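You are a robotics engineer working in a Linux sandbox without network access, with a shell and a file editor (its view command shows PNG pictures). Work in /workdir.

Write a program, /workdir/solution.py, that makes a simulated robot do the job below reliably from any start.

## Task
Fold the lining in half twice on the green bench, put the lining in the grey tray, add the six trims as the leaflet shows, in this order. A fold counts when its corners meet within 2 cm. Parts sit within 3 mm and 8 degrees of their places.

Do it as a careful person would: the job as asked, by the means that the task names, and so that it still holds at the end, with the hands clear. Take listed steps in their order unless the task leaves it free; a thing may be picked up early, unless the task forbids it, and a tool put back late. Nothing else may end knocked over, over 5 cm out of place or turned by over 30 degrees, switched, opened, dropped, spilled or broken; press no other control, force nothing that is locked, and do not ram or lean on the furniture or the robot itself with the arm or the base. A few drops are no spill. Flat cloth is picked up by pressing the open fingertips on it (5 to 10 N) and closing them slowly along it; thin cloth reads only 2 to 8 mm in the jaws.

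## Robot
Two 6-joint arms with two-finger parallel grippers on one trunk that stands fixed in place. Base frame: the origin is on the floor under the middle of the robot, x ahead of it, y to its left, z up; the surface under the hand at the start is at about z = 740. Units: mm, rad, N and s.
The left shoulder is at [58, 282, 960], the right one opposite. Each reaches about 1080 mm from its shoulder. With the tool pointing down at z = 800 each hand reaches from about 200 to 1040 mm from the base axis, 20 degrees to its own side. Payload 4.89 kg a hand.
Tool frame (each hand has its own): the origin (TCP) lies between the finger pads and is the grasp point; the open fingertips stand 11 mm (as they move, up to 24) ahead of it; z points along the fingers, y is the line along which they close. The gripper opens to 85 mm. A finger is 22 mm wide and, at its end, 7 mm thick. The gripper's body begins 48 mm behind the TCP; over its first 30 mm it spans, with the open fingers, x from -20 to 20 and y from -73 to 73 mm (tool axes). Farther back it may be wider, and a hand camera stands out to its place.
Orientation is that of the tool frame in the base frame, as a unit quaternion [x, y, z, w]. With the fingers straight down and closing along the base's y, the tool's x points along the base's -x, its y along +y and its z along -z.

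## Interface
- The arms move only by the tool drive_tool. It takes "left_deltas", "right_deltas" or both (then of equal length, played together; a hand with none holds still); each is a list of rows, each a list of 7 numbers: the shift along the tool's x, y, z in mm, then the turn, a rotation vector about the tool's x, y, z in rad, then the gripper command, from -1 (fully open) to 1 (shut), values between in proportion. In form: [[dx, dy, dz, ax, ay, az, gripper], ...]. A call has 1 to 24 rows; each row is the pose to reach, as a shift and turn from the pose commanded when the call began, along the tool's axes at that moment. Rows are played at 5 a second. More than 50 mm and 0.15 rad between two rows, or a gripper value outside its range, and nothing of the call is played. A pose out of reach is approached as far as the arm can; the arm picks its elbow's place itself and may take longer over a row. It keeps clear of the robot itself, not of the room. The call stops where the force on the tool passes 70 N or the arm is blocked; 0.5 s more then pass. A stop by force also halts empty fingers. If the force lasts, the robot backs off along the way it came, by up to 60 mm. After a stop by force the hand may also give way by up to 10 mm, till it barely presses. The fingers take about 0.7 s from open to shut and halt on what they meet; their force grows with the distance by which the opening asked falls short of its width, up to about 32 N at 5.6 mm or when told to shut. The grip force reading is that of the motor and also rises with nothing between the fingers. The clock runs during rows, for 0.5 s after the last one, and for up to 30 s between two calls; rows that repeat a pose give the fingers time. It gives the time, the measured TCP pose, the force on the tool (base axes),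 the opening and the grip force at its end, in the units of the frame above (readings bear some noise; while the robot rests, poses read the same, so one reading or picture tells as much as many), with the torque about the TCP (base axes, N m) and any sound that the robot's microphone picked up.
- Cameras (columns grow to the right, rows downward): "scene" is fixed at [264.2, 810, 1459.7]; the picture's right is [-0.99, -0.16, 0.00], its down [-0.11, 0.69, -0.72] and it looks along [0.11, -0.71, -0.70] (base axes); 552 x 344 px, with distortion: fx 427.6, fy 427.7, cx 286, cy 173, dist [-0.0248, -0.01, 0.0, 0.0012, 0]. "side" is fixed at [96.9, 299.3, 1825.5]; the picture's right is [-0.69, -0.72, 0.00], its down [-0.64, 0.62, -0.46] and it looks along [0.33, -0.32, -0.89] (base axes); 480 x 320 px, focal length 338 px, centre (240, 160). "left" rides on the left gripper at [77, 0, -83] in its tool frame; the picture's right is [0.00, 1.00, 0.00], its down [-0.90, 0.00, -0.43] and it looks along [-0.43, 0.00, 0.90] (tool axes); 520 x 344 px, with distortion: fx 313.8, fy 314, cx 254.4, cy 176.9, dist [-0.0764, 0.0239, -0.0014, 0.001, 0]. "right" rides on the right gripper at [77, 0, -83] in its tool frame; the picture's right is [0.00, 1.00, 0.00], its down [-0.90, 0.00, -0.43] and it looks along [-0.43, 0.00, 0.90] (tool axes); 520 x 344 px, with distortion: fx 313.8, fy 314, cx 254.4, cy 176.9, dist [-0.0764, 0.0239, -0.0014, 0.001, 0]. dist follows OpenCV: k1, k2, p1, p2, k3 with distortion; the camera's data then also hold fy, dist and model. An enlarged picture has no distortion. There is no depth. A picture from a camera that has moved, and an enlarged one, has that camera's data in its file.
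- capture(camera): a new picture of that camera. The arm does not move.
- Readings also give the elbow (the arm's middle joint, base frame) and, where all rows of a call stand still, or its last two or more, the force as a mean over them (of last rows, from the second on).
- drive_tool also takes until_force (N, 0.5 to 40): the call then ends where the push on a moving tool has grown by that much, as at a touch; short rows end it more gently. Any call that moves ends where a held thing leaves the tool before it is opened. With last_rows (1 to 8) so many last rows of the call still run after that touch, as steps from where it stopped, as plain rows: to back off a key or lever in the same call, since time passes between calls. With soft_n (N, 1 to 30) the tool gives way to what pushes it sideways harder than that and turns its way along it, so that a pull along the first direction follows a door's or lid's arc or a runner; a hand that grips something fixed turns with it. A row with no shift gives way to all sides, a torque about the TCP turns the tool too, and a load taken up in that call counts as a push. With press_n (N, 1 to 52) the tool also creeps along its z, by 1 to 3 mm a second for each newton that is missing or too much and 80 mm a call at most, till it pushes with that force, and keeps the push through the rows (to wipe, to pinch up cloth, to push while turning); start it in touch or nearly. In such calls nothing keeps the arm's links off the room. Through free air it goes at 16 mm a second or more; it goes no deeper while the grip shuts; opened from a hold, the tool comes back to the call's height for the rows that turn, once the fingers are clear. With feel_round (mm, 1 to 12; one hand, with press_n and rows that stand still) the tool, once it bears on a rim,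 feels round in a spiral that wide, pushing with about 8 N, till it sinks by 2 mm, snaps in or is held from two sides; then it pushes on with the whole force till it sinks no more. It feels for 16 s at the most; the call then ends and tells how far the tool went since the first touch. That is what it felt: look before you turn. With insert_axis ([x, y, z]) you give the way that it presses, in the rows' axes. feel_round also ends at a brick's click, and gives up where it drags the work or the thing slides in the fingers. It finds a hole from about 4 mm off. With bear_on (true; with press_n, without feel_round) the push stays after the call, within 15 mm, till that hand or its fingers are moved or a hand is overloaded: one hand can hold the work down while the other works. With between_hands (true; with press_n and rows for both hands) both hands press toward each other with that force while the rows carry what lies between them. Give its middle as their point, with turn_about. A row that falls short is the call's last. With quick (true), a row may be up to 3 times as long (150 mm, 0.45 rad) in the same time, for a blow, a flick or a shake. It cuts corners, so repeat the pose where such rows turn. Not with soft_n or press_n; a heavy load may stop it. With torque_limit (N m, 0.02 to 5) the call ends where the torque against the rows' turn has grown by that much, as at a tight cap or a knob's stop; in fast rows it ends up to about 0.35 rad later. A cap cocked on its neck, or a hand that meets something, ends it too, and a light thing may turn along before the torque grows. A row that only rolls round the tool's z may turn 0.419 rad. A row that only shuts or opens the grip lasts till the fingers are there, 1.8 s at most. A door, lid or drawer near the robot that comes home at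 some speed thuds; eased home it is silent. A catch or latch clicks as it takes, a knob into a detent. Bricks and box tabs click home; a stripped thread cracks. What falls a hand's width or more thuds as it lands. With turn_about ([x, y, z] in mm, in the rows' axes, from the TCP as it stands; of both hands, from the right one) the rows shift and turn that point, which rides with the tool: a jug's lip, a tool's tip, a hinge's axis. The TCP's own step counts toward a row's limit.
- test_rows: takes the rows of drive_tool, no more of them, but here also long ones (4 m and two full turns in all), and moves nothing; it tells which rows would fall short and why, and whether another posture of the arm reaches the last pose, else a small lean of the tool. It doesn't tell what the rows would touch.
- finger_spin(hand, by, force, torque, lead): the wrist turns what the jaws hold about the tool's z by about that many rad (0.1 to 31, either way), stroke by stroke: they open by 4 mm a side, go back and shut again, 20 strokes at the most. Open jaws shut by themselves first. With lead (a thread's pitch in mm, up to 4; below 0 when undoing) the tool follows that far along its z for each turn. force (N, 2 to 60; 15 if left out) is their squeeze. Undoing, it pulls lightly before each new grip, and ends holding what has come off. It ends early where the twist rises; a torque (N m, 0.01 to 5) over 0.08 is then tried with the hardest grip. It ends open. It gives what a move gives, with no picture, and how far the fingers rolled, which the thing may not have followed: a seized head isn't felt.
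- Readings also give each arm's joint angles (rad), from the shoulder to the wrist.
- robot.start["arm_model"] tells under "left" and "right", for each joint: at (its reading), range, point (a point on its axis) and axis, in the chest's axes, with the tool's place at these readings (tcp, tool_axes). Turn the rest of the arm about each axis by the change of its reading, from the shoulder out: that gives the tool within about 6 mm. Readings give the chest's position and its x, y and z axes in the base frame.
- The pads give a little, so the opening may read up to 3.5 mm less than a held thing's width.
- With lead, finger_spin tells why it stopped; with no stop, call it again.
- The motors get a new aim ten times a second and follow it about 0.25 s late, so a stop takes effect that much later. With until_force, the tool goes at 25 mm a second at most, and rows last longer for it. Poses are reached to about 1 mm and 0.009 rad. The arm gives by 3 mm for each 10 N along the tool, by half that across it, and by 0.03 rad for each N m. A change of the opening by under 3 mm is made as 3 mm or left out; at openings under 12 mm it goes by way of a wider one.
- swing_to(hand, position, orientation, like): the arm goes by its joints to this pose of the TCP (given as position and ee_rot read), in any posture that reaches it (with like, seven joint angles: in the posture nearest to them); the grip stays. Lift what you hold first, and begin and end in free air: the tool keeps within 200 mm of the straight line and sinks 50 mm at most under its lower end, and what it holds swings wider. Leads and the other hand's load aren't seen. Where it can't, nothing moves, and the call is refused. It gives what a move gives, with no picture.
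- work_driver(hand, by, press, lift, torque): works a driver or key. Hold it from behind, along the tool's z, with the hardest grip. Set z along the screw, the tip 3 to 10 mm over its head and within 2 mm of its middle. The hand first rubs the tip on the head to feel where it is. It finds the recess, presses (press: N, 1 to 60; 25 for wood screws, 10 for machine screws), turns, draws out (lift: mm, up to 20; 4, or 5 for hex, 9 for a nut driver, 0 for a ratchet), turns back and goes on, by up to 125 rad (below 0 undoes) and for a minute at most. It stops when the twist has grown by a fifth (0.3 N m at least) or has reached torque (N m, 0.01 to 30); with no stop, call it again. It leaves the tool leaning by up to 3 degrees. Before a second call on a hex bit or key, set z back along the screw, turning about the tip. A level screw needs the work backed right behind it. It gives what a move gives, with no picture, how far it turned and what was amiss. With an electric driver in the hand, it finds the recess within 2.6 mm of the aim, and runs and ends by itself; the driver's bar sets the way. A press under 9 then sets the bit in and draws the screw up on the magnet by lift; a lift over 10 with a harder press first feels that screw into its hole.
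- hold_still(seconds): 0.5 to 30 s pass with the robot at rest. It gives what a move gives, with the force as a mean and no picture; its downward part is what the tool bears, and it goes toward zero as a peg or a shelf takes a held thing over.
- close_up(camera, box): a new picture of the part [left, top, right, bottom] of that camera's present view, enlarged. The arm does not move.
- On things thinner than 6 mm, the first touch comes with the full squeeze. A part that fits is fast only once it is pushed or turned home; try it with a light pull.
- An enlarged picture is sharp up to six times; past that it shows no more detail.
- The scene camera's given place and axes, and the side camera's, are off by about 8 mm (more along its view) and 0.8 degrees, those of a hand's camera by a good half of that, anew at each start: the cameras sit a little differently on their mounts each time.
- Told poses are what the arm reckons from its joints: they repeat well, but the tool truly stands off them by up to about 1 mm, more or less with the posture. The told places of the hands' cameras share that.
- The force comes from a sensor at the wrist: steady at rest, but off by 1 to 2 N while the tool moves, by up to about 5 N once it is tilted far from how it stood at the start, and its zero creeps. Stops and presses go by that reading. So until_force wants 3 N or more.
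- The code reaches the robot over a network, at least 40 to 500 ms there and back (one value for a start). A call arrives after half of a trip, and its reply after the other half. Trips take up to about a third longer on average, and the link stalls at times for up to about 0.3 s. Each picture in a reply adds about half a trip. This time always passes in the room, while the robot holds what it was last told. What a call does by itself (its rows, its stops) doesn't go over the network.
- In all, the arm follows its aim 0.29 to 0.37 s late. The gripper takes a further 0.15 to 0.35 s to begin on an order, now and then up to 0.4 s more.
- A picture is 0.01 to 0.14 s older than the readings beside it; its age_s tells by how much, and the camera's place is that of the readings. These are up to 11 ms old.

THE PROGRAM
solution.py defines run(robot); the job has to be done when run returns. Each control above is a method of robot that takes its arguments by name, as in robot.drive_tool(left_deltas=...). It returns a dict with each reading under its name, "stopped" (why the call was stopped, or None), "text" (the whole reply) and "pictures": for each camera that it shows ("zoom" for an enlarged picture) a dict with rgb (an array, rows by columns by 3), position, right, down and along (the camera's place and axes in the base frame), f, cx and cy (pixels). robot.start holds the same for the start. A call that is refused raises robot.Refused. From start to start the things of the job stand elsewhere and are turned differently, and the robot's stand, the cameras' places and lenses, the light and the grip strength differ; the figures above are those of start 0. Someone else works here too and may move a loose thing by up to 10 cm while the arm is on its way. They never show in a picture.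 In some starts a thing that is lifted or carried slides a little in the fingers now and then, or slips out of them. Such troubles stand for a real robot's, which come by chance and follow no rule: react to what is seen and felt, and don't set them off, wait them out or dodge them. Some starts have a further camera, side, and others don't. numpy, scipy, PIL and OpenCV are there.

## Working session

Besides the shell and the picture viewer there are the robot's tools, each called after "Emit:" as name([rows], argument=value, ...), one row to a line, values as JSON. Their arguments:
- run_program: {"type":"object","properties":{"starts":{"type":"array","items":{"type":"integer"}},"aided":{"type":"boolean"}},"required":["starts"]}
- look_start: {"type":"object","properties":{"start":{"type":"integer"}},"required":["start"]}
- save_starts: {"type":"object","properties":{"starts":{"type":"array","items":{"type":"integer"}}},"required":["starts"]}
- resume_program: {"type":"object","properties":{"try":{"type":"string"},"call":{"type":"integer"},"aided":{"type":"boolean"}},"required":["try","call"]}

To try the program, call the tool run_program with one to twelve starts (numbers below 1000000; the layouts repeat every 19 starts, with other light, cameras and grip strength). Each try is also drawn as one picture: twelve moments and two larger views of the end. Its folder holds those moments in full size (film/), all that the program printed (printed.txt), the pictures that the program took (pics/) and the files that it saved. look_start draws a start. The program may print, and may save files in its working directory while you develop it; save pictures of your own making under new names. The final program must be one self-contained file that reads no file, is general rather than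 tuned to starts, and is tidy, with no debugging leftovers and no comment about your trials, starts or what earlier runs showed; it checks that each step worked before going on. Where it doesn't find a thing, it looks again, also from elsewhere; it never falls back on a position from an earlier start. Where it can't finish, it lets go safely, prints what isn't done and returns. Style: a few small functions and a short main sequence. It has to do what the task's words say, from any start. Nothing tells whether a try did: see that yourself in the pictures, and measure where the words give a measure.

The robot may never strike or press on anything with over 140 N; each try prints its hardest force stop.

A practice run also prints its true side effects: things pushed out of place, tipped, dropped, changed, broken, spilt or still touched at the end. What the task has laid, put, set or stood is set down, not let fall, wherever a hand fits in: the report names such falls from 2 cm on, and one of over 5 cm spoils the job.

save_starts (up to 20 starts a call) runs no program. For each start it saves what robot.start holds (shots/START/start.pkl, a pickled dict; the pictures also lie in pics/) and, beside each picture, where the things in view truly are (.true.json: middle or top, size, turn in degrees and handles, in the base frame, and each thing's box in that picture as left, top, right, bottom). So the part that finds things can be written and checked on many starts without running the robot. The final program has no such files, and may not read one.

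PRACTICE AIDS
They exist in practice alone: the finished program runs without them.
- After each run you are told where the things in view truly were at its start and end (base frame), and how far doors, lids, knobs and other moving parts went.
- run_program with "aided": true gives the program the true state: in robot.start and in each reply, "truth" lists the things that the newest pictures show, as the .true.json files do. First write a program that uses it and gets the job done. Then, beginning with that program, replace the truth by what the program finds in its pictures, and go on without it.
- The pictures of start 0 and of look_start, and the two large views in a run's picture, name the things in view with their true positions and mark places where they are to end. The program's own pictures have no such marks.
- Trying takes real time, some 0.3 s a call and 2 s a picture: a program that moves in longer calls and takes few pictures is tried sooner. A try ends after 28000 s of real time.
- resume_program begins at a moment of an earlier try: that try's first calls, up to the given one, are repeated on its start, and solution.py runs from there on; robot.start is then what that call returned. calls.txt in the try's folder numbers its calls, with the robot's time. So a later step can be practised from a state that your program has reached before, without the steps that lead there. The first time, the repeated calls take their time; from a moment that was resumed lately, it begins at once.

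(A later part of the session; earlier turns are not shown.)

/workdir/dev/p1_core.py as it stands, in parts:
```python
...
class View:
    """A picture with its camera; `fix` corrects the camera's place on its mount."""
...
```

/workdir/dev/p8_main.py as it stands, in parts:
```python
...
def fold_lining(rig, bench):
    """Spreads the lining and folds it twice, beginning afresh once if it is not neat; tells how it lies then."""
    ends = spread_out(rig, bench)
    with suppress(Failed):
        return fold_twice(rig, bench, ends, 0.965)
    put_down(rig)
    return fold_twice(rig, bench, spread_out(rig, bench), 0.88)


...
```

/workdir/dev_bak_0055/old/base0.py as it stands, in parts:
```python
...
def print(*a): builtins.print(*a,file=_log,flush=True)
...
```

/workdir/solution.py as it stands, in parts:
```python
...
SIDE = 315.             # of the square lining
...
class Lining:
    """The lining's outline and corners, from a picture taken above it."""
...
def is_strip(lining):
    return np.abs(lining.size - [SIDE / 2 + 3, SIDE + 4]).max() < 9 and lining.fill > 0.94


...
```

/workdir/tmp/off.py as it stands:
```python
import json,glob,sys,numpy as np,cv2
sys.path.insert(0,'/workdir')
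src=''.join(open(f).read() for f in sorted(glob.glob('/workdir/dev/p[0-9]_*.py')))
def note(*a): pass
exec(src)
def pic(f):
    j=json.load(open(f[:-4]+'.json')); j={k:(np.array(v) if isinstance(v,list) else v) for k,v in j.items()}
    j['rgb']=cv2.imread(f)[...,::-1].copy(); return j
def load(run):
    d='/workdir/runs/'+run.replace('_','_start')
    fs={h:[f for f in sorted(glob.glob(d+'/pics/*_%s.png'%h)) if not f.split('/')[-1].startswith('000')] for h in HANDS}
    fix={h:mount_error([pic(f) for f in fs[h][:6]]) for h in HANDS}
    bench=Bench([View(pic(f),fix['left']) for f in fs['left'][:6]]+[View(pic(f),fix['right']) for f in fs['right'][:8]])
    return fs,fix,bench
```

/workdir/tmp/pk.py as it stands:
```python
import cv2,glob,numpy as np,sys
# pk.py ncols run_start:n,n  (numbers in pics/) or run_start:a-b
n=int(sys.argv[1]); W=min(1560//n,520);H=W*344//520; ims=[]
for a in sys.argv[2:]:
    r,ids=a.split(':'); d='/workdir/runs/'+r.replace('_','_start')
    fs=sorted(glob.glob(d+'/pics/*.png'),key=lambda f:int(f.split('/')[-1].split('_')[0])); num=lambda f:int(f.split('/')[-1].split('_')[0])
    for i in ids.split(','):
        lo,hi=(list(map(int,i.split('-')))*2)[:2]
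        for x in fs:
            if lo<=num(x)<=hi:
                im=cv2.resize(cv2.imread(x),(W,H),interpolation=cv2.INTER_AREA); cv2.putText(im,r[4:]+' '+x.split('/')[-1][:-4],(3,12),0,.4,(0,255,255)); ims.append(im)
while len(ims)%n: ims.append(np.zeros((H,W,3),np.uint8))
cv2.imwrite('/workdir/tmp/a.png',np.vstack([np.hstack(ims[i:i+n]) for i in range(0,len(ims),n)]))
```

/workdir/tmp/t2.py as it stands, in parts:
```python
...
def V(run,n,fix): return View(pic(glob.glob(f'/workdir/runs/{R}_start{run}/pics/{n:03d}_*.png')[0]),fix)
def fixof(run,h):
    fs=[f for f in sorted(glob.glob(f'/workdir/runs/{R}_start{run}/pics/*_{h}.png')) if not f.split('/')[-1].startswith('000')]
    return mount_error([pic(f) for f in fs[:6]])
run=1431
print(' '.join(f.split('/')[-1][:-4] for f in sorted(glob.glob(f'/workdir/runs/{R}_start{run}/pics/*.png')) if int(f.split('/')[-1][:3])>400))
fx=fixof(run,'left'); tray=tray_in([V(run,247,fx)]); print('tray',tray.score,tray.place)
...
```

```bash
cd /workdir; sed -i 's/ends, 0.965)/ends, 0.96)/' dev/p8_main.py; dev/tidy; awk 'length>130' solution.py; cp solution.py tmp/solution_105.py; diff tmp/solution_103.py solution.py
```

```text
checked 1562 lines DUPLICATES set()
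134:            self.shades[blur] = np.log(cv2.GaussianBlur(self.rgb.astype(np.float32), (0, 0), blur) + 10)
410:        self.shade = np.log(soft[..., :2].sum(-1) + 1)
1065:    red, green, blue = np.moveaxis(np.log((cv2.GaussianBlur(rgb, (0, 0), 1.) + 4.) / (grey + 4)), -1, 0)
1561 solution.py
97d06f41dc963be48d4eaae069a67fb3  solution.py
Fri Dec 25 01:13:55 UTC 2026
921c921
< def is_packet(lining, fill=0.88):
---
> def is_packet(lining, fill):
1258a1259,1268
> def look_closer(rig, guess, grey, toppled):
>     """The trim as it is seen from near by; after a poor fit it is sought afresh round about."""
>     shape, (whole, enlarged) = guess.shape, two_looks(rig, guess.middle)
>     fits = [sighted(enlarged, shape, guess.place, guess.axes)]
>     if fits[0].score < SURE[shape] + 0.12 * (shape is CONE):
>         afresh = trims_in(whole, shape, grey, guess.middle[:2] + grid((-60, 61), (-60, 61), 4), toppled)
>         fits += [sighted(enlarged, shape, other.place, other.axes) for other in afresh[:2] if other.score > 0.7 * SURE[shape]]
>     return max(fits, key=lambda trim: trim.score)
> 
> 
1261c1271
<     for aside, toppled in ((240, shape is CONE), (0, shape is CONE), (240, True), (0, True), (520, True), (-300, True)):
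---
>     for search, (ahead, aside) in enumerate([(110, 240), (110, 0)] * 2 + [(290, 240), (110, 520), (110, -300)]):
1263,1264c1273,1274
<         views = [blot_out(rig.look_at('left', tray.point([x, aside, 0]), 450), tray, placed) for x in (110, -70)]
<         own = grid((-300, 300), (aside - 140, aside + 220), 4)
---
>         views = [blot_out(rig.look_at('left', tray.point([x, aside, 0]), 450), tray, placed) for x in (ahead, ahead - 180)]
>         own, toppled = grid((ahead - 410, ahead + 270), (aside - 140, aside + 220), 4), shape is CONE or search > 1
1270c1280
<             trim = sighted(list(two_looks(rig, guess.middle))[1], shape, guess.place, guess.axes)
---
>             trim = look_closer(rig, guess, tray.grey, toppled)
1475c1485
< def fold_twice(rig, bench, ends):
---
> def fold_twice(rig, bench, ends, fill):
1482c1492
<     if not is_packet(packet):
---
>     if not is_packet(packet, fill):
1488c1498
<     """Spreads the lining and folds it twice, beginning afresh once after a mishap; tells how it lies then."""
---
>     """Spreads the lining and folds it twice, beginning afresh once if it is not neat; tells how it lies then."""
1491c1501
<         return fold_twice(rig, bench, ends)
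---
>         return fold_twice(rig, bench, ends, 0.96)
1493c1503
<     return fold_twice(rig, bench, spread_out(rig, bench))
---
>     return fold_twice(rig, bench, spread_out(rig, bench), 0.88)
1520c1530
<         if np.linalg.norm(miss) < allowed or (remedy is stroke and taut):
---
>         if np.linalg.norm(miss * [1.6, 1]) < allowed or (remedy is stroke and taut):     # along the spine it reads short
```

Emit:
run_program(starts=[1436,1437,1438,1439,1440,1441,1442,1443,1444,1445])

```text
start 1436: the program ran to its end; ended at 779 s after 496 calls; force stops 0; side effects: none; picture: runs/105_start1436/film.png
truly, at the start (base frame, mm): lining middle [388.0, -415.0, 755.0], its own corners [[344.0, -440.0, 741.0], [321.0, -399.0, 762.0], [378.0, -278.0, 741.0], [446.0, -497.0, 742.0]], 33% lying open; green bench top [620.0, 125.0, 740.0], turned 90.0 degrees; grey tray top [360.0, 170.0, 746.0], turned -90.0 degrees; small webbing roll middle [564.0, 363.0, 761.0], turned -71.0 degrees; small thread cone middle [534.0, 444.0, 788.0], turned 84.0 degrees; zip tape roll middle [414.0, 367.0, 764.0], turned -91.0 degrees; wound bobbin middle [392.0, 429.0, 755.0], turned -50.0 degrees; wound bobbin middle [346.0, 378.0, 755.0], turned -91.0 degrees; strap buckle middle [249.0, 362.0, 755.0], turned 133.0 degrees; tray leaflet middle [690.0, -10.0, 873.0], turned -90.0 degrees; trims board middle [400.0, 402.0, 747.0], turned -91.0 degrees; grey tray middle [420.0, 170.0, 774.0], turned -90.0 degrees
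truly, at the end (base frame, mm): lining middle [352.0, 168.0, 750.0], its own corners [[416.0, 82.0, 747.0], [413.0, 78.0, 747.0], [409.0, 87.0, 749.0], [419.0, 99.0, 748.0]], 26% lying open; green bench top [620.0, 125.0, 740.0], turned 90.0 degrees; grey tray top [359.0, 170.0, 746.0], turned -90.0 degrees; small webbing roll middle [550.0, 255.0, 770.0], turned -65.0 degrees; small thread cone middle [553.0, 170.0, 797.0], turned 58.0 degrees; zip tape roll middle [549.0, 85.0, 773.0], turned -145.0 degrees; wound bobbin middle [493.0, 210.0, 764.0], turned -81.0 degrees; wound bobbin middle [493.0, 265.0, 764.0], turned -107.0 degrees; strap buckle middle [494.0, 126.0, 764.0], turned 90.0 degrees; grey tray middle [419.0, 170.0, 774.0], turned -90.0 degrees; tray leaflet middle [690.0, -10.0, 873.0], turned -90.0 degrees; trims board middle [400.0, 402.0, 747.0], turned -91.0 degrees

start 1437: the program ran to its end; ended at 1145 s after 729 calls; force stops 0; side effects: none; picture: runs/105_start1437/film.png
truly, at the start (base frame, mm): lining middle [437.0, -505.0, 757.0], its own corners [[404.0, -528.0, 741.0], [350.0, -473.0, 741.0], [394.0, -463.0, 773.0], [513.0, -596.0, 741.0]], 28% lying open; green bench top [670.0, 75.0, 740.0], turned 90.0 degrees; grey tray top [410.0, 120.0, 746.0], turned -90.0 degrees; small webbing roll middle [490.0, 392.0, 761.0], turned 176.0 degrees; small thread cone middle [588.0, 473.0, 759.0], turned -164.0 degrees; zip tape roll middle [501.0, 302.0, 764.0], turned 120.0 degrees; wound bobbin middle [412.0, 380.0, 755.0], turned -90.0 degrees; wound bobbin middle [409.0, 332.0, 755.0], turned 83.0 degrees; strap buckle middle [327.0, 366.0, 759.0], turned 7.0 degrees; tray leaflet middle [740.0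, -60.0, 873.0], turned -90.0 degrees; grey tray middle [470.0, 120.0, 774.0], turned -90.0 degrees; trims board middle [465.0, 340.0, 747.0], turned -90.0 degrees; roll of pouch cloth middle [904.0, -450.0, 782.0], turned -180.0 degrees
truly, at the end (base frame, mm): lining middle [410.0, 128.0, 750.0], its own corners [[485.0, 52.0, 748.0], [472.0, 46.0, 748.0], [477.0, 45.0, 747.0], [476.0, 44.0, 747.0]], 26% lying open; green bench top [670.0, 75.0, 740.0], turned 90.0 degrees; grey tray top [408.0, 119.0, 746.0], turned -90.0 degrees; small webbing roll middle [598.0, 203.0, 770.0], turned 154.0 degrees; small thread cone middle [600.0, 118.0, 797.0], turned 8.0 degrees; zip tape roll middle [597.0, 33.0, 773.0], turned 87.0 degrees; wound bobbin middle [542.0, 158.0, 764.0], turned -149.0 degrees; wound bobbin middle [542.0, 214.0, 764.0], turned 42.0 degrees; strap buckle middle [543.0, 73.0, 764.0], turned -90.0 degrees; grey tray middle [468.0, 119.0, 774.0], turned -90.0 degrees; tray leaflet middle [740.0, -60.0, 873.0], turned -90.0 degrees; trims board middle [465.0, 340.0, 747.0], turned -90.0 degrees

start 1438: the program ran to its end; ended at 1032 s after 592 calls; force stops 0; side effects: none; picture: runs/105_start1438/film.png
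truly, at the start (base frame, mm): lining middle [448.0, -456.0, 754.0], its own corners [[422.0, -498.0, 741.0], [353.0, -455.0, 741.0], [413.0, -302.0, 741.0], [549.0, -519.0, 741.0]], 37% lying open; green bench top [620.0, 125.0, 740.0], turned 90.0 degrees; grey tray top [360.0, 170.0, 746.0], turned -90.0 degrees; small webbing roll middle [539.0, 377.0, 761.0], turned 18.0 degrees; small thread cone middle [550.0, 485.0, 784.0], turned 137.0 degrees; zip tape roll middle [397.0, 363.0, 764.0], turned 83.0 degrees; wound bobbin middle [425.0, 426.0, 755.0], turned 8.0 degrees; wound bobbin middle [328.0, 362.0, 755.0], turned -126.0 degrees; strap buckle middle [265.0, 361.0, 755.0], turned -177.0 degrees; tray leaflet middle [690.0, -10.0, 873.0], turned -90.0 degrees; grey tray middle [420.0, 170.0, 774.0], turned -90.0 degrees; trims board middle [414.0, 404.0, 747.0], turned -94.0 degrees
truly, at the end (base frame, mm): lining middle [529.0, -358.0, 742.0], its own corners [[713.0, -335.0, 741.0], [688.0, -373.0, 741.0], [400.0, -244.0, 741.0], [420.0, -217.0, 741.0]], 56% lying open; green bench top [620.0, 125.0, 740.0], turned 90.0 degrees; grey tray top [360.0, 170.0, 746.0], turned -90.0 degrees; small webbing roll middle [539.0, 377.0, 761.0], turned 18.0 degrees; small thread cone middle [550.0, 485.0, 784.0], turned 137.0 degrees; zip tape roll middle [397.0, 363.0, 764.0], turned 83.0 degrees; wound bobbin middle [425.0, 426.0, 755.0], turned 8.0 degrees; wound bobbin middle [328.0, 362.0, 755.0], turned -126.0 degrees; strap buckle middle [265.0, 361.0, 755.0], turned -177.0 degrees; trims board middle [414.0, 404.0, 747.0], turned -94.0 degrees; grey tray middle [420.0, 170.0, 774.0], turned -90.0 degrees
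Stopped, as the lining could not be spread flat. Not done: fold the lining, put it in the tray, add the webbing roll, add the thread cone, add the zip tape roll, add the bobbin, add the bobbin, add the buckle.

start 1439: the program ran to its end; ended at 716 s after 478 calls; force stops 0; side effects: none; picture: runs/105_start1439/film.png
truly, at the start (base frame, mm): lining middle [443.0, -378.0, 754.0], its own corners [[403.0, -411.0, 740.0], [352.0, -354.0, 741.0], [453.0, -216.0, 741.0], [525.0, -474.0, 741.0]], 38% lying open; green bench top [620.0, 125.0, 740.0], turned 90.0 degrees; grey tray top [360.0, 170.0, 746.0], turned -90.0 degrees; small webbing roll middle [523.0, 372.0, 761.0], turned 145.0 degrees; small thread cone middle [513.0, 456.0, 788.0], turned -179.0 degrees; zip tape roll middle [428.0, 389.0, 764.0], turned -166.0 degrees; wound bobbin middle [362.0, 430.0, 755.0], turned -90.0 degrees; wound bobbin middle [359.0, 326.0, 755.0], turned -111.0 degrees; strap buckle middle [305.0, 436.0, 758.0], turned -111.0 degrees; tray leaflet middle [690.0, -10.0, 873.0], turned -90.0 degrees; grey tray middle [420.0, 170.0, 774.0], turned -90.0 degrees; trims board middle [415.0, 390.0, 747.0], turned -90.0 degrees
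truly, at the end (base frame, mm): lining middle [363.0, 190.0, 750.0], its own corners [[441.0, 119.0, 749.0], [437.0, 119.0, 748.0], [440.0, 117.0, 747.0], [434.0, 115.0, 747.0]], 24% lying open; green bench top [620.0, 125.0, 740.0], turned 90.0 degrees; grey tray top [359.0, 170.0, 746.0], turned -90.0 degrees; small webbing roll middle [550.0, 254.0, 770.0], turned 104.0 degrees; small thread cone middle [552.0, 169.0, 797.0], turned 147.0 degrees; zip tape roll middle [549.0, 84.0, 773.0], turned 149.0 degrees; wound bobbin middle [494.0, 265.0, 764.0], turned -106.0 degrees; wound bobbin middle [493.0, 209.0, 764.0], turned 170.0 degrees; strap buckle middle [495.0, 124.0, 764.0], turned -90.0 degrees; grey tray middle [419.0, 170.0, 774.0], turned -90.0 degrees; tray leaflet middle [690.0, -10.0, 873.0], turned -90.0 degrees; trims board middle [415.0, 390.0, 747.0], turned -90.0 degrees

start 1440: the program ran to its end; ended at 965 s after 518 calls; force stops 0; side effects: none; picture: runs/105_start1440/film.png
truly, at the start (base frame, mm): lining middle [479.0, -492.0, 757.0], its own corners [[443.0, -517.0, 741.0], [434.0, -497.0, 758.0], [440.0, -371.0, 741.0], [587.0, -550.0, 741.0]], 31% lying open; green bench top [670.0, 75.0, 740.0], turned 90.0 degrees; grey tray top [410.0, 120.0, 746.0], turned -90.0 degrees; small webbing roll middle [611.0, 299.0, 761.0], turned -123.0 degrees; small thread cone middle [538.0, 430.0, 784.0], turned -84.0 degrees; zip tape roll middle [480.0, 305.0, 764.0], turned -90.0 degrees; wound bobbin middle [370.0, 293.0, 755.0], turned 114.0 degrees; wound bobbin middle [411.0, 358.0, 755.0], turned -111.0 degrees; strap buckle middle [332.0, 344.0, 760.0], turned -177.0 degrees; grey tray middle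 [470.0, 120.0, 774.0], turned -90.0 degrees; trims board middle [465.0, 340.0, 747.0], turned -90.0 degrees; tray leaflet middle [740.0, -60.0, 873.0], turned -90.0 degrees; roll of pouch cloth middle [904.0, -450.0, 782.0], turned -180.0 degrees
truly, at the end (base frame, mm): lining middle [410.0, 137.0, 750.0], its own corners [[487.0, 68.0, 747.0], [486.0, 66.0, 747.0], [492.0, 73.0, 750.0], [484.0, 67.0, 748.0]], 25% lying open; green bench top [670.0, 75.0, 740.0], turned 90.0 degrees; grey tray top [409.0, 120.0, 746.0], turned -90.0 degrees; small webbing roll middle [598.0, 206.0, 770.0], turned -171.0 degrees; small thread cone middle [602.0, 122.0, 797.0], turned 169.0 degrees; zip tape roll middle [599.0, 36.0, 773.0], turned -127.0 degrees; wound bobbin middle [542.0, 161.0, 764.0], turned 134.0 degrees; wound bobbin middle [543.0, 216.0, 764.0], turned -151.0 degrees; strap buckle middle [544.0, 75.0, 764.0], turned 90.0 degrees; grey tray middle [469.0, 120.0, 774.0], turned -90.0 degrees; tray leaflet middle [740.0, -60.0, 873.0], turned -90.0 degrees; trims board middle [465.0, 340.0, 747.0], turned -90.0 degrees

start 1441: the program ran to its end; ended at 927 s after 566 calls; force stops 0; side effects: none; picture: runs/105_start1441/film.png
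truly, at the start (base frame, mm): lining middle [484.0, -421.0, 756.0], its own corners [[457.0, -459.0, 741.0], [389.0, -440.0, 767.0], [439.0, -271.0, 741.0], [591.0, -467.0, 741.0]], 36% lying open; green bench top [670.0, 75.0, 740.0], turned 90.0 degrees; grey tray top [410.0, 120.0, 746.0], turned -90.0 degrees; small webbing roll middle [593.0, 299.0, 761.0], turned -92.0 degrees; small thread cone middle [627.0, 428.0, 783.0], turned 105.0 degrees; zip tape roll middle [484.0, 303.0, 764.0], turned -92.0 degrees; wound bobbin middle [418.0, 380.0, 755.0], turned -92.0 degrees; wound bobbin middle [431.0, 329.0, 755.0], turned -75.0 degrees; strap buckle middle [324.0, 328.0, 757.0], turned -50.0 degrees; grey tray middle [470.0, 120.0, 774.0], turned -90.0 degrees; tray leaflet middle [740.0, -60.0, 873.0], turned -90.0 degrees; trims board middle [470.0, 338.0, 747.0], turned -92.0 degrees; roll of pouch cloth middle [904.0, -450.0, 782.0], turned -180.0 degrees
truly, at the end (base frame, mm): lining middle [406.0, 95.0, 750.0], its own corners [[448.0, 2.0, 748.0], [452.0, 1.0, 746.0], [447.0, 6.0, 750.0], [454.0, 7.0, 749.0]], 26% lying open; green bench top [670.0, 75.0, 740.0], turned 90.0 degrees; grey tray top [403.0, 122.0, 746.0], turned -92.0 degrees; small webbing roll middle [596.0, 202.0, 770.0], turned -100.0 degrees; small thread cone middle [596.0, 117.0, 797.0], turned 4.0 degrees; zip tape roll middle [591.0, 33.0, 773.0], turned -132.0 degrees; wound bobbin middle [540.0, 214.0, 764.0], turned -140.0 degrees; wound bobbin middle [538.0, 159.0, 764.0], turned -94.0 degrees; strap buckle middle [537.0, 73.0, 764.0], turned -92.0 degrees; grey tray middle [463.0, 121.0, 774.0], turned -92.0 degrees; tray leaflet middle [740.0, -60.0, 873.0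], turned -90.0 degrees; trims board middle [470.0, 338.0, 747.0], turned -92.0 degrees

start 1442: the program ran to its end; ended at 933 s after 558 calls; force stops 2, the hardest at 70 N; side effects: none; picture: runs/105_start1442/film.png
truly, at the start (base frame, mm): lining middle [485.0, -383.0, 756.0], its own corners [[445.0, -404.0, 741.0], [433.0, -383.0, 754.0], [452.0, -308.0, 743.0], [557.0, -458.0, 741.0]], 26% lying open; green bench top [620.0, 125.0, 740.0], turned 90.0 degrees; grey tray top [360.0, 170.0, 746.0], turned -90.0 degrees; small webbing roll middle [543.0, 357.0, 761.0], turned -89.0 degrees; small thread cone middle [447.0, 481.0, 784.0], turned -148.0 degrees; zip tape roll middle [425.0, 341.0, 764.0], turned -79.0 degrees; wound bobbin middle [363.0, 428.0, 755.0], turned -89.0 degrees; wound bobbin middle [364.0, 363.0, 755.0], turned -89.0 degrees; strap buckle middle [275.0, 368.0, 758.0], turned 126.0 degrees; tray leaflet middle [692.0, -66.0, 873.0], turned -90.0 degrees; trims board middle [417.0, 389.0, 747.0], turned -89.0 degrees; grey tray middle [420.0, 170.0, 774.0], turned -90.0 degrees
truly, at the end (base frame, mm): lining middle [362.0, 192.0, 750.0], its own corners [[438.0, 118.0, 747.0], [434.0, 117.0, 747.0], [440.0, 123.0, 749.0], [435.0, 122.0, 748.0]], 24% lying open; green bench top [620.0, 125.0, 740.0], turned 90.0 degrees; grey tray top [359.0, 170.0, 746.0], turned -90.0 degrees; small webbing roll middle [549.0, 255.0, 770.0], turned -97.0 degrees; small thread cone middle [552.0, 170.0, 797.0], turned 114.0 degrees; zip tape roll middle [549.0, 85.0, 773.0], turned -175.0 degrees; wound bobbin middle [493.0, 210.0, 764.0], turned -121.0 degrees; wound bobbin middle [492.0, 265.0, 764.0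], turned -101.0 degrees; strap buckle middle [493.0, 124.0, 764.0], turned -90.0 degrees; grey tray middle [419.0, 170.0, 774.0], turned -90.0 degrees; trims board middle [417.0, 389.0, 747.0], turned -89.0 degrees; tray leaflet middle [692.0, -66.0, 873.0], turned -90.0 degrees

start 1443: the program ran to its end; ended at 757 s after 487 calls; force stops 0; side effects: none; picture: runs/105_start1443/film.png
truly, at the start (base frame, mm): lining middle [455.0, -415.0, 754.0], its own corners [[419.0, -426.0, 741.0], [384.0, -369.0, 742.0], [472.0, -260.0, 741.0], [524.0, -518.0, 741.0]], 36% lying open; green bench top [670.0, 75.0, 740.0], turned 90.0 degrees; grey tray top [410.0, 120.0, 746.0], turned -90.0 degrees; small webbing roll middle [580.0, 369.0, 761.0], turned -60.0 degrees; small thread cone middle [481.0, 385.0, 788.0], turned 36.0 degrees; zip tape roll middle [480.0, 293.0, 764.0], turned -135.0 degrees; wound bobbin middle [412.0, 380.0, 755.0], turned -90.0 degrees; wound bobbin middle [382.0, 281.0, 755.0], turned -16.0 degrees; strap buckle middle [348.0, 382.0, 758.0], turned 25.0 degrees; tray leaflet middle [740.0, -60.0, 873.0], turned -90.0 degrees; grey tray middle [470.0, 120.0, 774.0], turned -90.0 degrees; trims board middle [465.0, 340.0, 747.0], turned -90.0 degrees; roll of pouch cloth middle [904.0, -450.0, 782.0], turned -180.0 degrees
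truly, at the end (base frame, mm): lining middle [410.0, 131.0, 749.0], its own corners [[491.0, 64.0, 749.0], [487.0, 58.0, 748.0], [486.0, 56.0, 748.0], [481.0, 61.0, 747.0]], 26% lying open; green bench top [670.0, 75.0, 740.0], turned 90.0 degrees; grey tray top [409.0, 124.0, 746.0], turned -90.0 degrees; small webbing roll middle [599.0, 209.0, 770.0], turned -86.0 degrees; small thread cone middle [602.0, 124.0, 797.0], turned 2.0 degrees; zip tape roll middle [599.0, 39.0, 773.0], turned 125.0 degrees; wound bobbin middle [543.0, 164.0, 764.0], turned -117.0 degrees; wound bobbin middle [544.0, 219.0, 764.0], turned -47.0 degrees; strap buckle middle [545.0, 79.0, 764.0], turned -90.0 degrees; grey tray middle [469.0, 124.0, 774.0], turned -90.0 degrees; tray leaflet middle [740.0, -60.0, 873.0], turned -90.0 degrees; trims board middle [465.0, 340.0, 747.0], turned -90.0 degrees

start 1444: the program ran to its end; ended at 790 s after 529 calls; force stops 0; side effects: none; picture: runs/105_start1444/film.png
truly, at the start (base frame, mm): lining middle [407.0, -355.0, 753.0], its own corners [[380.0, -401.0, 741.0], [317.0, -346.0, 741.0], [361.0, -203.0, 741.0], [522.0, -417.0, 741.0]], 38% lying open; green bench top [620.0, 125.0, 740.0], turned 90.0 degrees; grey tray top [360.0, 170.0, 746.0], turned -90.0 degrees; small webbing roll middle [540.0, 433.0, 761.0], turned -9.0 degrees; small thread cone middle [466.0, 446.0, 788.0], turned -84.0 degrees; zip tape roll middle [418.0, 368.0, 764.0], turned -84.0 degrees; wound bobbin middle [406.0, 421.0, 755.0], turned 35.0 degrees; wound bobbin middle [357.0, 361.0, 755.0], turned -50.0 degrees; strap buckle middle [247.0, 392.0, 755.0], turned 75.0 degrees; grey tray middle [420.0, 170.0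, 774.0], turned -90.0 degrees; tray leaflet middle [690.0, -10.0, 873.0], turned -90.0 degrees; trims board middle [400.0, 401.0, 747.0], turned -84.0 degrees
truly, at the end (base frame, mm): lining middle [360.0, 194.0, 749.0], its own corners [[431.0, 119.0, 748.0], [433.0, 117.0, 747.0], [434.0, 122.0, 749.0], [430.0, 119.0, 749.0]], 25% lying open; green bench top [620.0, 125.0, 740.0], turned 90.0 degrees; grey tray top [359.0, 170.0, 746.0], turned -90.0 degrees; small webbing roll middle [549.0, 255.0, 770.0], turned -35.0 degrees; small thread cone middle [553.0, 170.0, 797.0], turned -120.0 degrees; zip tape roll middle [549.0, 85.0, 773.0], turned -93.0 degrees; wound bobbin middle [493.0, 265.0, 764.0], turned 13.0 degrees; wound bobbin middle [494.0, 210.0, 764.0], turned -75.0 degrees; strap buckle middle [494.0, 124.0, 764.0], turned 90.0 degrees; grey tray middle [419.0, 170.0, 774.0], turned -90.0 degrees; tray leaflet middle [690.0, -10.0, 873.0], turned -90.0 degrees; trims board middle [399.0, 400.0, 747.0], turned -84.0 degrees

start 1445: the program ran to its end; ended at 825 s after 512 calls; force stops 0; side effects: none; picture: runs/105_start1445/film.png
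truly, at the start (base frame, mm): lining middle [535.0, -412.0, 753.0], its own corners [[492.0, -449.0, 741.0], [447.0, -378.0, 741.0], [543.0, -260.0, 741.0], [618.0, -510.0, 741.0]], 39% lying open; green bench top [670.0, 75.0, 740.0], turned 90.0 degrees; grey tray top [410.0, 120.0, 746.0], turned -90.0 degrees; small webbing roll middle [586.0, 300.0, 761.0], turned -94.0 degrees; small thread cone middle [585.0, 474.0, 759.0], turned 177.0 degrees; zip tape roll middle [476.0, 308.0, 764.0], turned -94.0 degrees; wound bobbin middle [457.0, 366.0, 755.0], turned 154.0 degrees; wound bobbin middle [401.0, 367.0, 755.0], turned 131.0 degrees; strap buckle middle [313.0, 346.0, 757.0], turned -23.0 degrees; grey tray middle [470.0, 120.0, 774.0], turned -90.0 degrees; tray leaflet middle [740.0, -60.0, 873.0], turned -90.0 degrees; trims board middle [464.0, 344.0, 747.0], turned -94.0 degrees
truly, at the end (base frame, mm): lining middle [413.0, 142.0, 750.0], its own corners [[490.0, 71.0, 748.0], [488.0, 70.0, 748.0], [488.0, 70.0, 747.0], [481.0, 67.0, 747.0]], 24% lying open; green bench top [670.0, 75.0, 740.0], turned 90.0 degrees; grey tray top [408.0, 120.0, 746.0], turned -90.0 degrees; small webbing roll middle [598.0, 204.0, 770.0], turned -103.0 degrees; small thread cone middle [601.0, 119.0, 797.0], turned 95.0 degrees; zip tape roll middle [597.0, 35.0, 773.0], turned -112.0 degrees; wound bobbin middle [543.0, 159.0, 764.0], turned 133.0 degrees; wound bobbin middle [542.0, 214.0, 764.0], turned 116.0 degrees; strap buckle middle [543.0, 74.0, 764.0], turned -90.0 degrees; grey tray middle [468.0, 120.0, 774.0], turned -90.0 degrees; tray leaflet middle [740.0, -60.0, 873.0], turned -90.0 degrees; trims board middle [464.0, 344.0, 747.0], turned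 -94.0 degrees
```

```bash
cd /workdir; python3 - <<'EOF'
import numpy as np
C={1436:[[416,82,747],[413,78,747],[409,87,749],[419,99,748]],1437:[[485,52,748],[472,46,748],[477,45,747],[476,44,747]],1439:[[441,119,749],[437,119,748],[440,117,747],[434,115,747]],1440:[[487,68,747],[486,66,747],[492,73,750],[484,67,748]],1441:[[448,2,748],[452,1,746],[447,6,750],[454,7,749]],1442:[[438,118,747],[434,117,747],[440,123,749],[435,122,748]],1443:[[491,64,749],[487,58,748],[486,56,748],[481,61,747]],1444:[[431,119,748],[433,117,747],[434,122,749],[430,119,749]],1445:[[490,71,748],[488,70,748],[488,70,747],[481,67,747]]}
for k,c in C.items():
    c=np.array(c,float); print(k,round(np.linalg.norm(c[:,None]-c,axis=2).max(),1))
EOF
ls runs/105_start1438/pics/*.png | xargs -n1 basename | tr '\n' ' '; python3 tmp/pk.py 9 105_1438:50-800
```

```text
1436 21.9
1437 14.3
1439 8.3
1440 10.2
1441 8.1
1442 8.7
1443 10.6
1444 5.5
1445 9.9
000_left.png 000_right.png 000_scene.png 000_side.png 006_left.png 009_left.png 013_left.png 016_left.png 020_left.png 023_left.png 028_right.png 032_right.png 035_right.png 039_right.png 042_right.png 046_right.png 050_right.png 053_right.png 057_right.png 067_right.png 078_right.png 088_right.png 098_right.png 108_right.png 118_right.png 127_right.png 137_right.png 146_right.png 155_right.png 164_right.png 173_right.png 182_right.png 191_right.png 200_right.png 218_right.png 221_right.png 225_right.png 233_right.png 242_right.png 251_right.png 260_right.png 268_right.png 277_right.png 285_right.png 294_right.png 303_right.png 311_right.png 320_right.png 328_right.png 337_right.png 345_right.png 354_right.png 362_right.png 371_right.png 379_right.png 388_right.png 396_right.png 399_right.png 408_right.png 416_right.png 424_right.png 433_right.png 441_right.png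 450_right.png 458_right.png 466_right.png 475_right.png 483_right.png 491_right.png 500_right.png 508_right.png 516_right.png 525_right.png 533_right.png 541_right.png 550_right.png 558_right.png 566_right.png 575_right.png 583_right.png 591_right.png 599_right.png 608_right.png 616_right.png 624_right.png 632_right.png 641_right.png 649_right.png 
```

View /workdir/tmp/a.png

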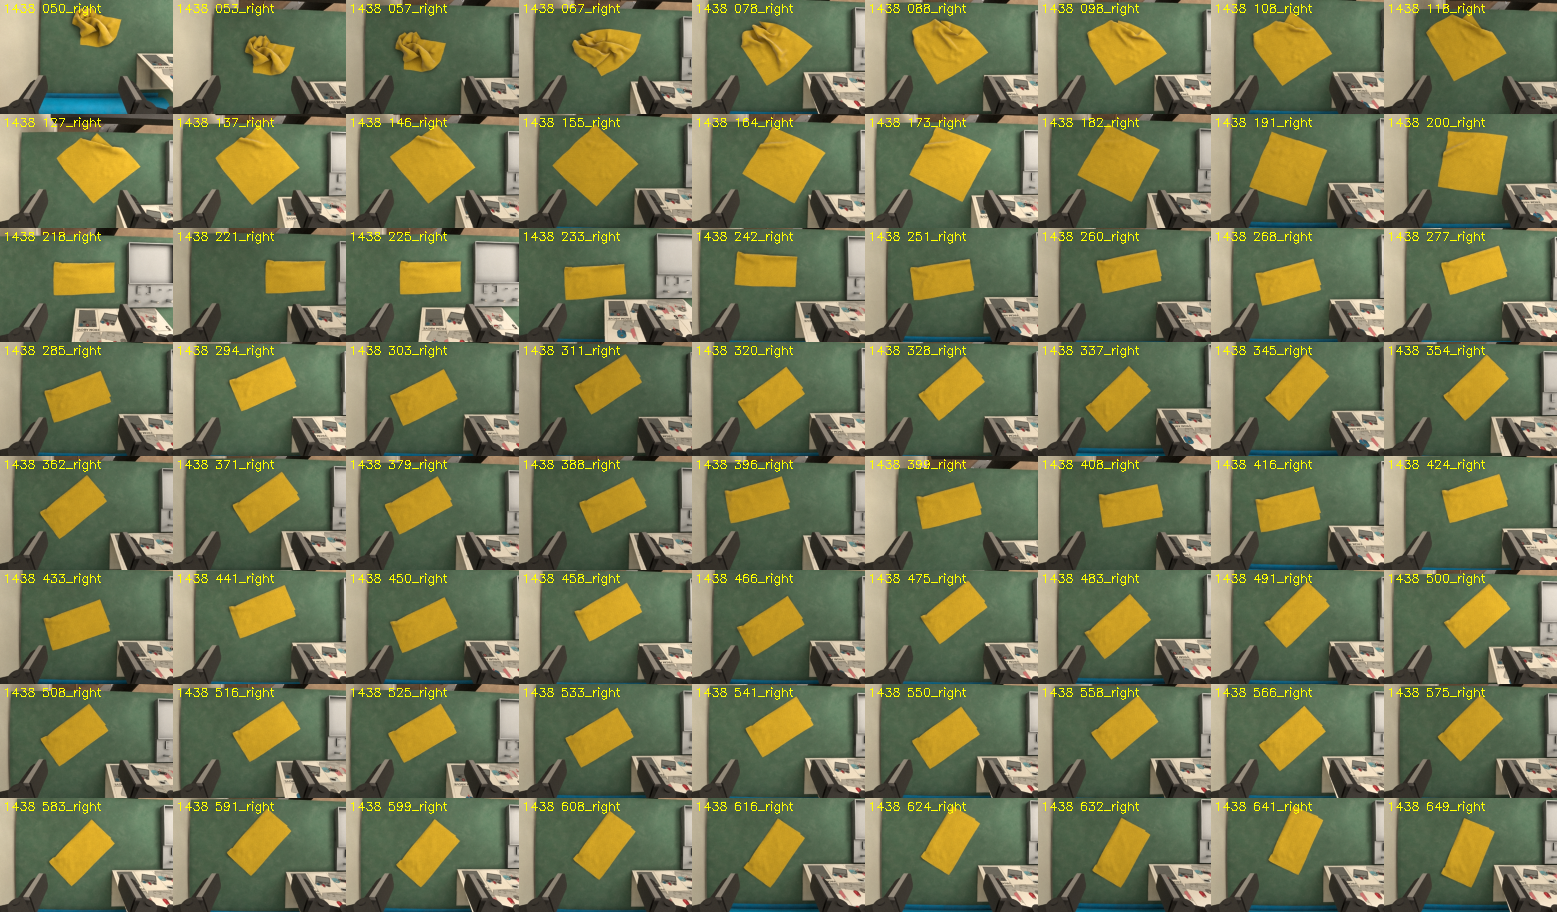

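```bash
cd /workdir; for d in runs/105_start14*; do echo $d $(stat -c %y $d/solution.py | cut -c12-19) $(stat -c %y $d/pics/006_left.png | cut -c12-19) $(stat -c %y $d/film.png | cut -c12-19); done; cat > tmp/t6.py <<'EOF'
exec(open('tmp/t2.py').read().split('run=1431')[0])
R='105'; fx=fixof(1438,'right')
for n in (218,221,225):
    p=Lining(V(1438,n,fx)); print(n,p.size,round(p.fill,3),SIDE,is_strip(p))
EOF
timeout 20 python3 tmp/t6.py
```

```text
runs/105_start1436 01:15:27 00:00:00 00:00:00
runs/105_start1437 01:15:28 00:00:00 00:00:00
runs/105_start1438 01:15:25 00:00:00 00:00:00
runs/105_start1439 01:14:34 00:00:00 00:00:00
runs/105_start1440 01:15:29 00:00:00 00:00:00
runs/105_start1441 01:14:37 00:00:00 00:00:00
runs/105_start1442 01:14:36 00:00:00 00:00:00
runs/105_start1443 01:14:33 00:00:00 00:00:00
runs/105_start1444 01:14:37 00:00:00 00:00:00
runs/105_start1445 01:14:36 00:00:00 00:00:00
218 [173.27 317.72] 0.933 315.0 False
221 [173.   320.79] 0.926 315.0 False
225 [173.15 318.12] 0.933 315.0 False
```

```bash
cd /workdir; cat > tmp/t7.py <<'EOF'
exec(open('tmp/t2.py').read().split('run=1431')[0])
R='105'; ims=[]
for run in range(1436,1446):
    fs=sorted(glob.glob(f'/workdir/runs/{R}_start{run}/pics/*.png')); names=[f.split('/')[-1][:-4] for f in fs]
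    zs=[k for k,n in enumerate(names) if 'zoom' in n] or [len(names)]
    fx=fixof(run,'right'); out=[]
    for k in range(19,zs[0]):
        if 'right' in names[k] and k+1<len(names) and 'left' in names[k+1]:
            p=Lining(View(pic(fs[k]),fx)); out.append((names[k][:3],p.size.round().tolist(),round(p.fill,3)))
    print(run,''.join(n[4] for n in names[19:zs[0]]),out,flush=True)
    im=cv2.imread(f'/workdir/runs/{R}_start{run}/film.png')[600:,640:]; im=cv2.resize(im,(512,320)); cv2.putText(im,str(run),(3,20),0,0.7,(255,255,255),2); ims.append(im)
ims+= [ims[0]*0]*2
cv2.imwrite('tmp/a.png',np.vstack([np.hstack(ims[i:i+4]) for i in (0,4,8)]))
EOF
timeout 100 python3 tmp/t7.py
```

```text
1436 rrrrrrrrrrrrllllrll [('183', [162.0, 322.0], np.float64(0.965)), ('220', [165.0, 163.0], np.float64(0.972))]
1437 rrrrrrrrrrrrrrrrrrrrrrrrrrrrllllrll [('315', [162.0, 322.0], np.float64(0.983)), ('351', [161.0, 162.0], np.float64(0.989))]
1438 rrrrrrrrrrrrrrrrrrrrrrrrrrrrrrrrrrrrrrrrrrrrrrrrrrrrrrrrrrrrrrrrrrrrr []
1439 rrrrrrrrrrllllrll [('164', [161.0, 323.0], np.float64(0.972)), ('202', [160.0, 162.0], np.float64(0.983))]
1440 rrrrrrrrrrllllrll [('162', [160.0, 318.0], np.float64(0.981)), ('200', [162.0, 160.0], np.float64(0.99))]
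1441 rrrrrrrrrllllrll [('154', [164.0, 321.0], np.float64(0.956)), ('192', [162.0, 162.0], np.float64(0.983))]
1442 rrrrrrrrrrrrrrrrrrrrrrrllllrll [('277', [163.0, 323.0], np.float64(0.966)), ('314', [161.0, 163.0], np.float64(0.985))]
1443 rrrrrrrrllllrll [('146', [162.0, 320.0], np.float64(0.979)), ('185', [163.0, 162.0], np.float64(0.983))]
1444 rrrrrrrrrrrrrllllrll [('184', [162.0, 318.0], np.float64(0.974)), ('222', [162.0, 161.0], np.float64(0.979))]
1445 rrrrrrrrrrrrrllllrll [('190', [163.0, 320.0], np.float64(0.967)), ('228', [161.0, 162.0], np.float64(0.983))]
```

View /workdir/tmp/a.png

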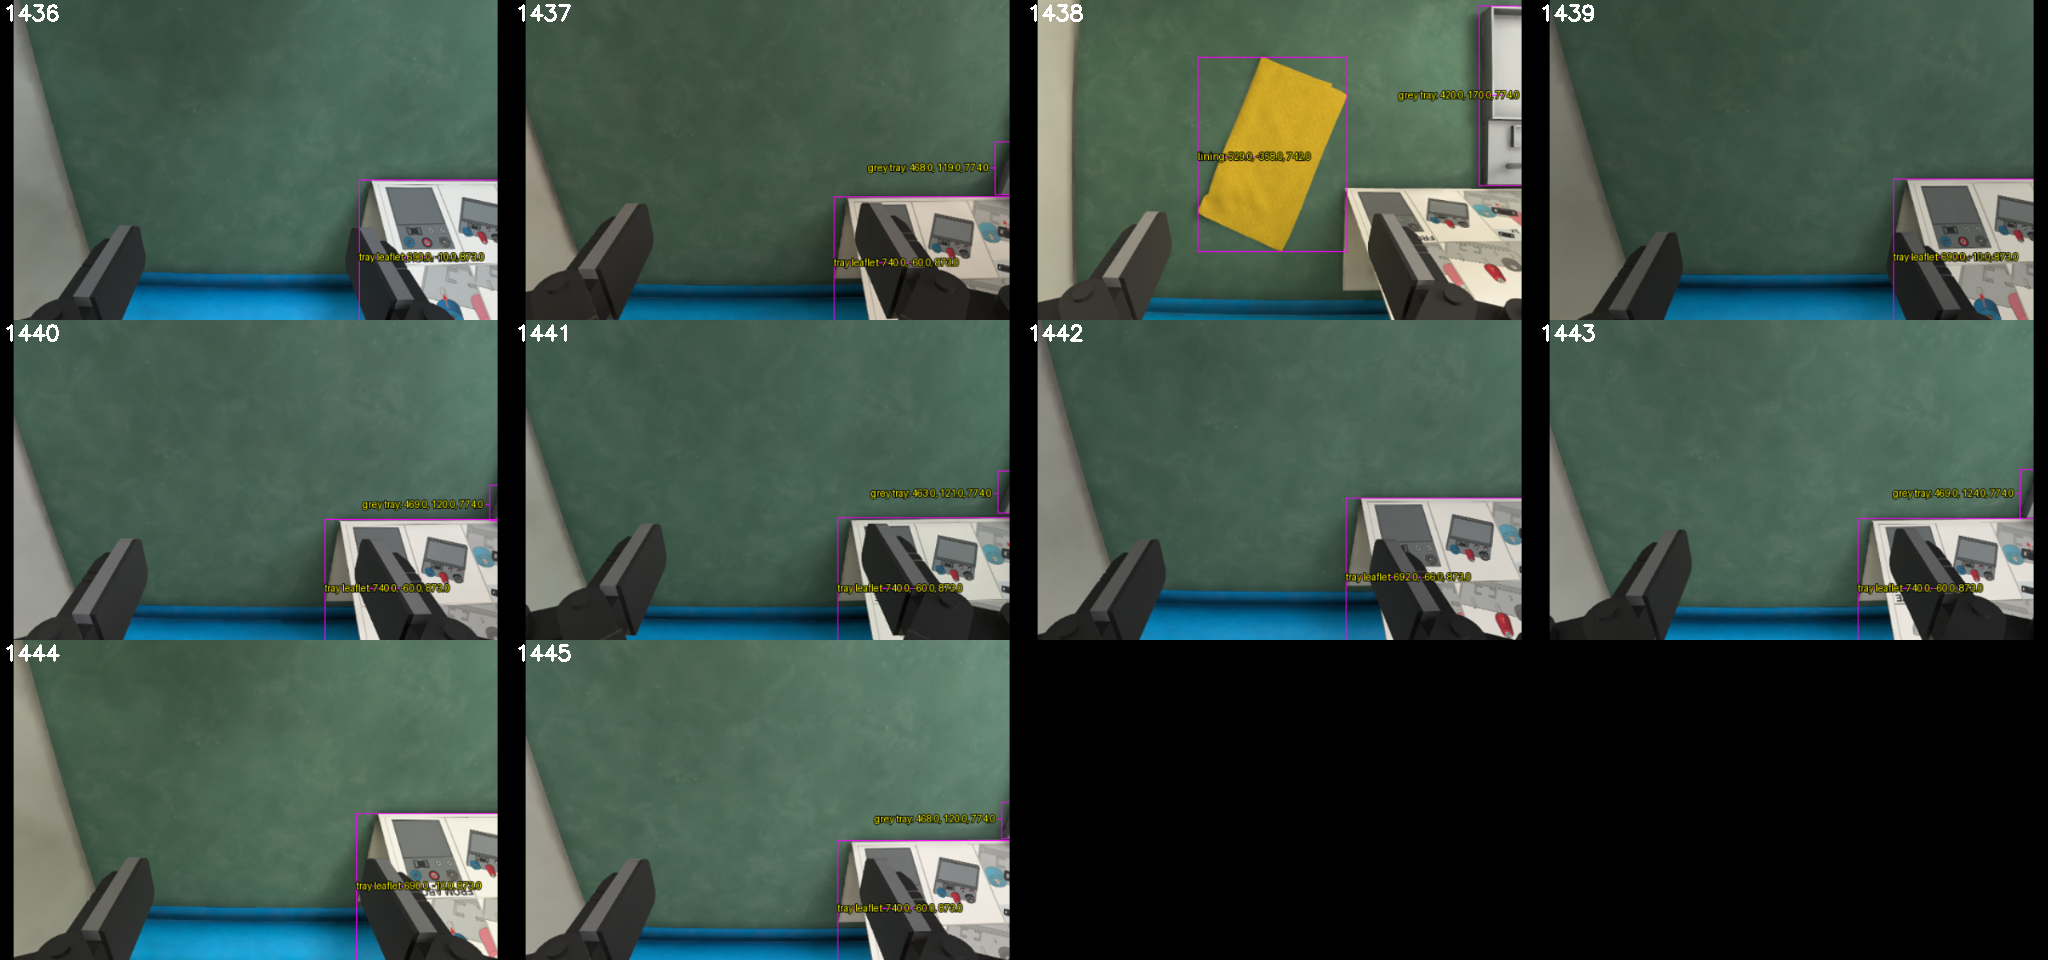

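```bash
cd /workdir; md5sum solution.py runs/105_start1445/solution.py; python3 - <<'EOF'
import glob,cv2,numpy as np
ims=[]
for run in range(1436,1446):
    if run==1438: continue
    fs=sorted(glob.glob(f'runs/105_start{run}/pics/*.png')); names=[f.split('/')[-1][:-4] for f in fs]
    zs=[k for k,n in enumerate(names) if 'zoom' in n]
    print(run,''.join(n[4] for n in names[zs[1]+1:]))
    im=cv2.imread(f'runs/105_start{run}/film.png')[600:,:640]; a=cv2.imread([f for f in fs if 'left' in f][-1])
    cv2.putText(a,str(run),(3,20),0,0.7,(255,255,255),2); ims.append(a)
cv2.imwrite('tmp/a.png',np.vstack([np.hstack(ims[i:i+3]) for i in (0,3,6)]))
EOF
cat runs/105_start14*/printed.txt
```

```text
97d06f41dc963be48d4eaae069a67fb3  solution.py
97d06f41dc963be48d4eaae069a67fb3  runs/105_start1445/solution.py
1436 lllllllllzlzlllzlzlllzlzlllzlzlllzlzlllzlzlllzlzlllzlzlllzlzlllzlzlllzlzllllzlzlllzlz
1437 lllllllzlzlllzlzlllzlzllllzlzlllzlzlllzlzlllzlzlllzlzlllzlzlllzlzlllzlzlllzlzllllzlzlllzlzlllzlzllllzlzllllzlzlllzlz
1439 lllllzlzlllzlzlllzlzlllzlzlllzlzllllzlzlllzlzlllzlzlllzlzlllzlzlllzlzlllzlzllllzlzlllzlz
1440 lllllllzlzlllzlzlllzlzlllzlzlllzlzlllzlzlllzlzlllzlzlllzlzlllzlzlllzlzllllzlzllllzlzllllzlzlllzlz
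1441 lllllllllllzlzlllzlzlllzlzlllzlzlllzlzlllzlzlllzlzlllzlzlllzlzlllzlzlllzlzllllzlzlllllllzlzllllzlzllllzlz
1442 lllllzlzlllzlzlllzlzlllzlzlllzlzlllzlzlllzlzlllzlzlllzlzlllzlzlllzlzllllzlzlllzlz
1443 lllllllllzlzlllzlzlllzlzlllzlzlllzlzlllzlzlllzlzllllzlzlllzlzlllzlzlllzlzlllzlzllllzlzlllzlz
1444 lllllllzlzlllzlzlllzlzlllzlzlllzlzlllzlzlllzlzlllzlzlllzlzlllzlzlllzlzllllzlzllllzlzllllzlzlllzlz
1445 lllllzlzlllzlzlllzlzllllzlzlllzlzlllzlzlllzlzlllzlzlllzlzlllzlzlllzlzlllzlzllllzlzlllzlz
Stopped, as the lining could not be spread flat. Not done: fold the lining, put it in the tray, add the webbing roll, add the thread cone, add the zip tape roll, add the bobbin, add the bobbin, add the buckle.
```

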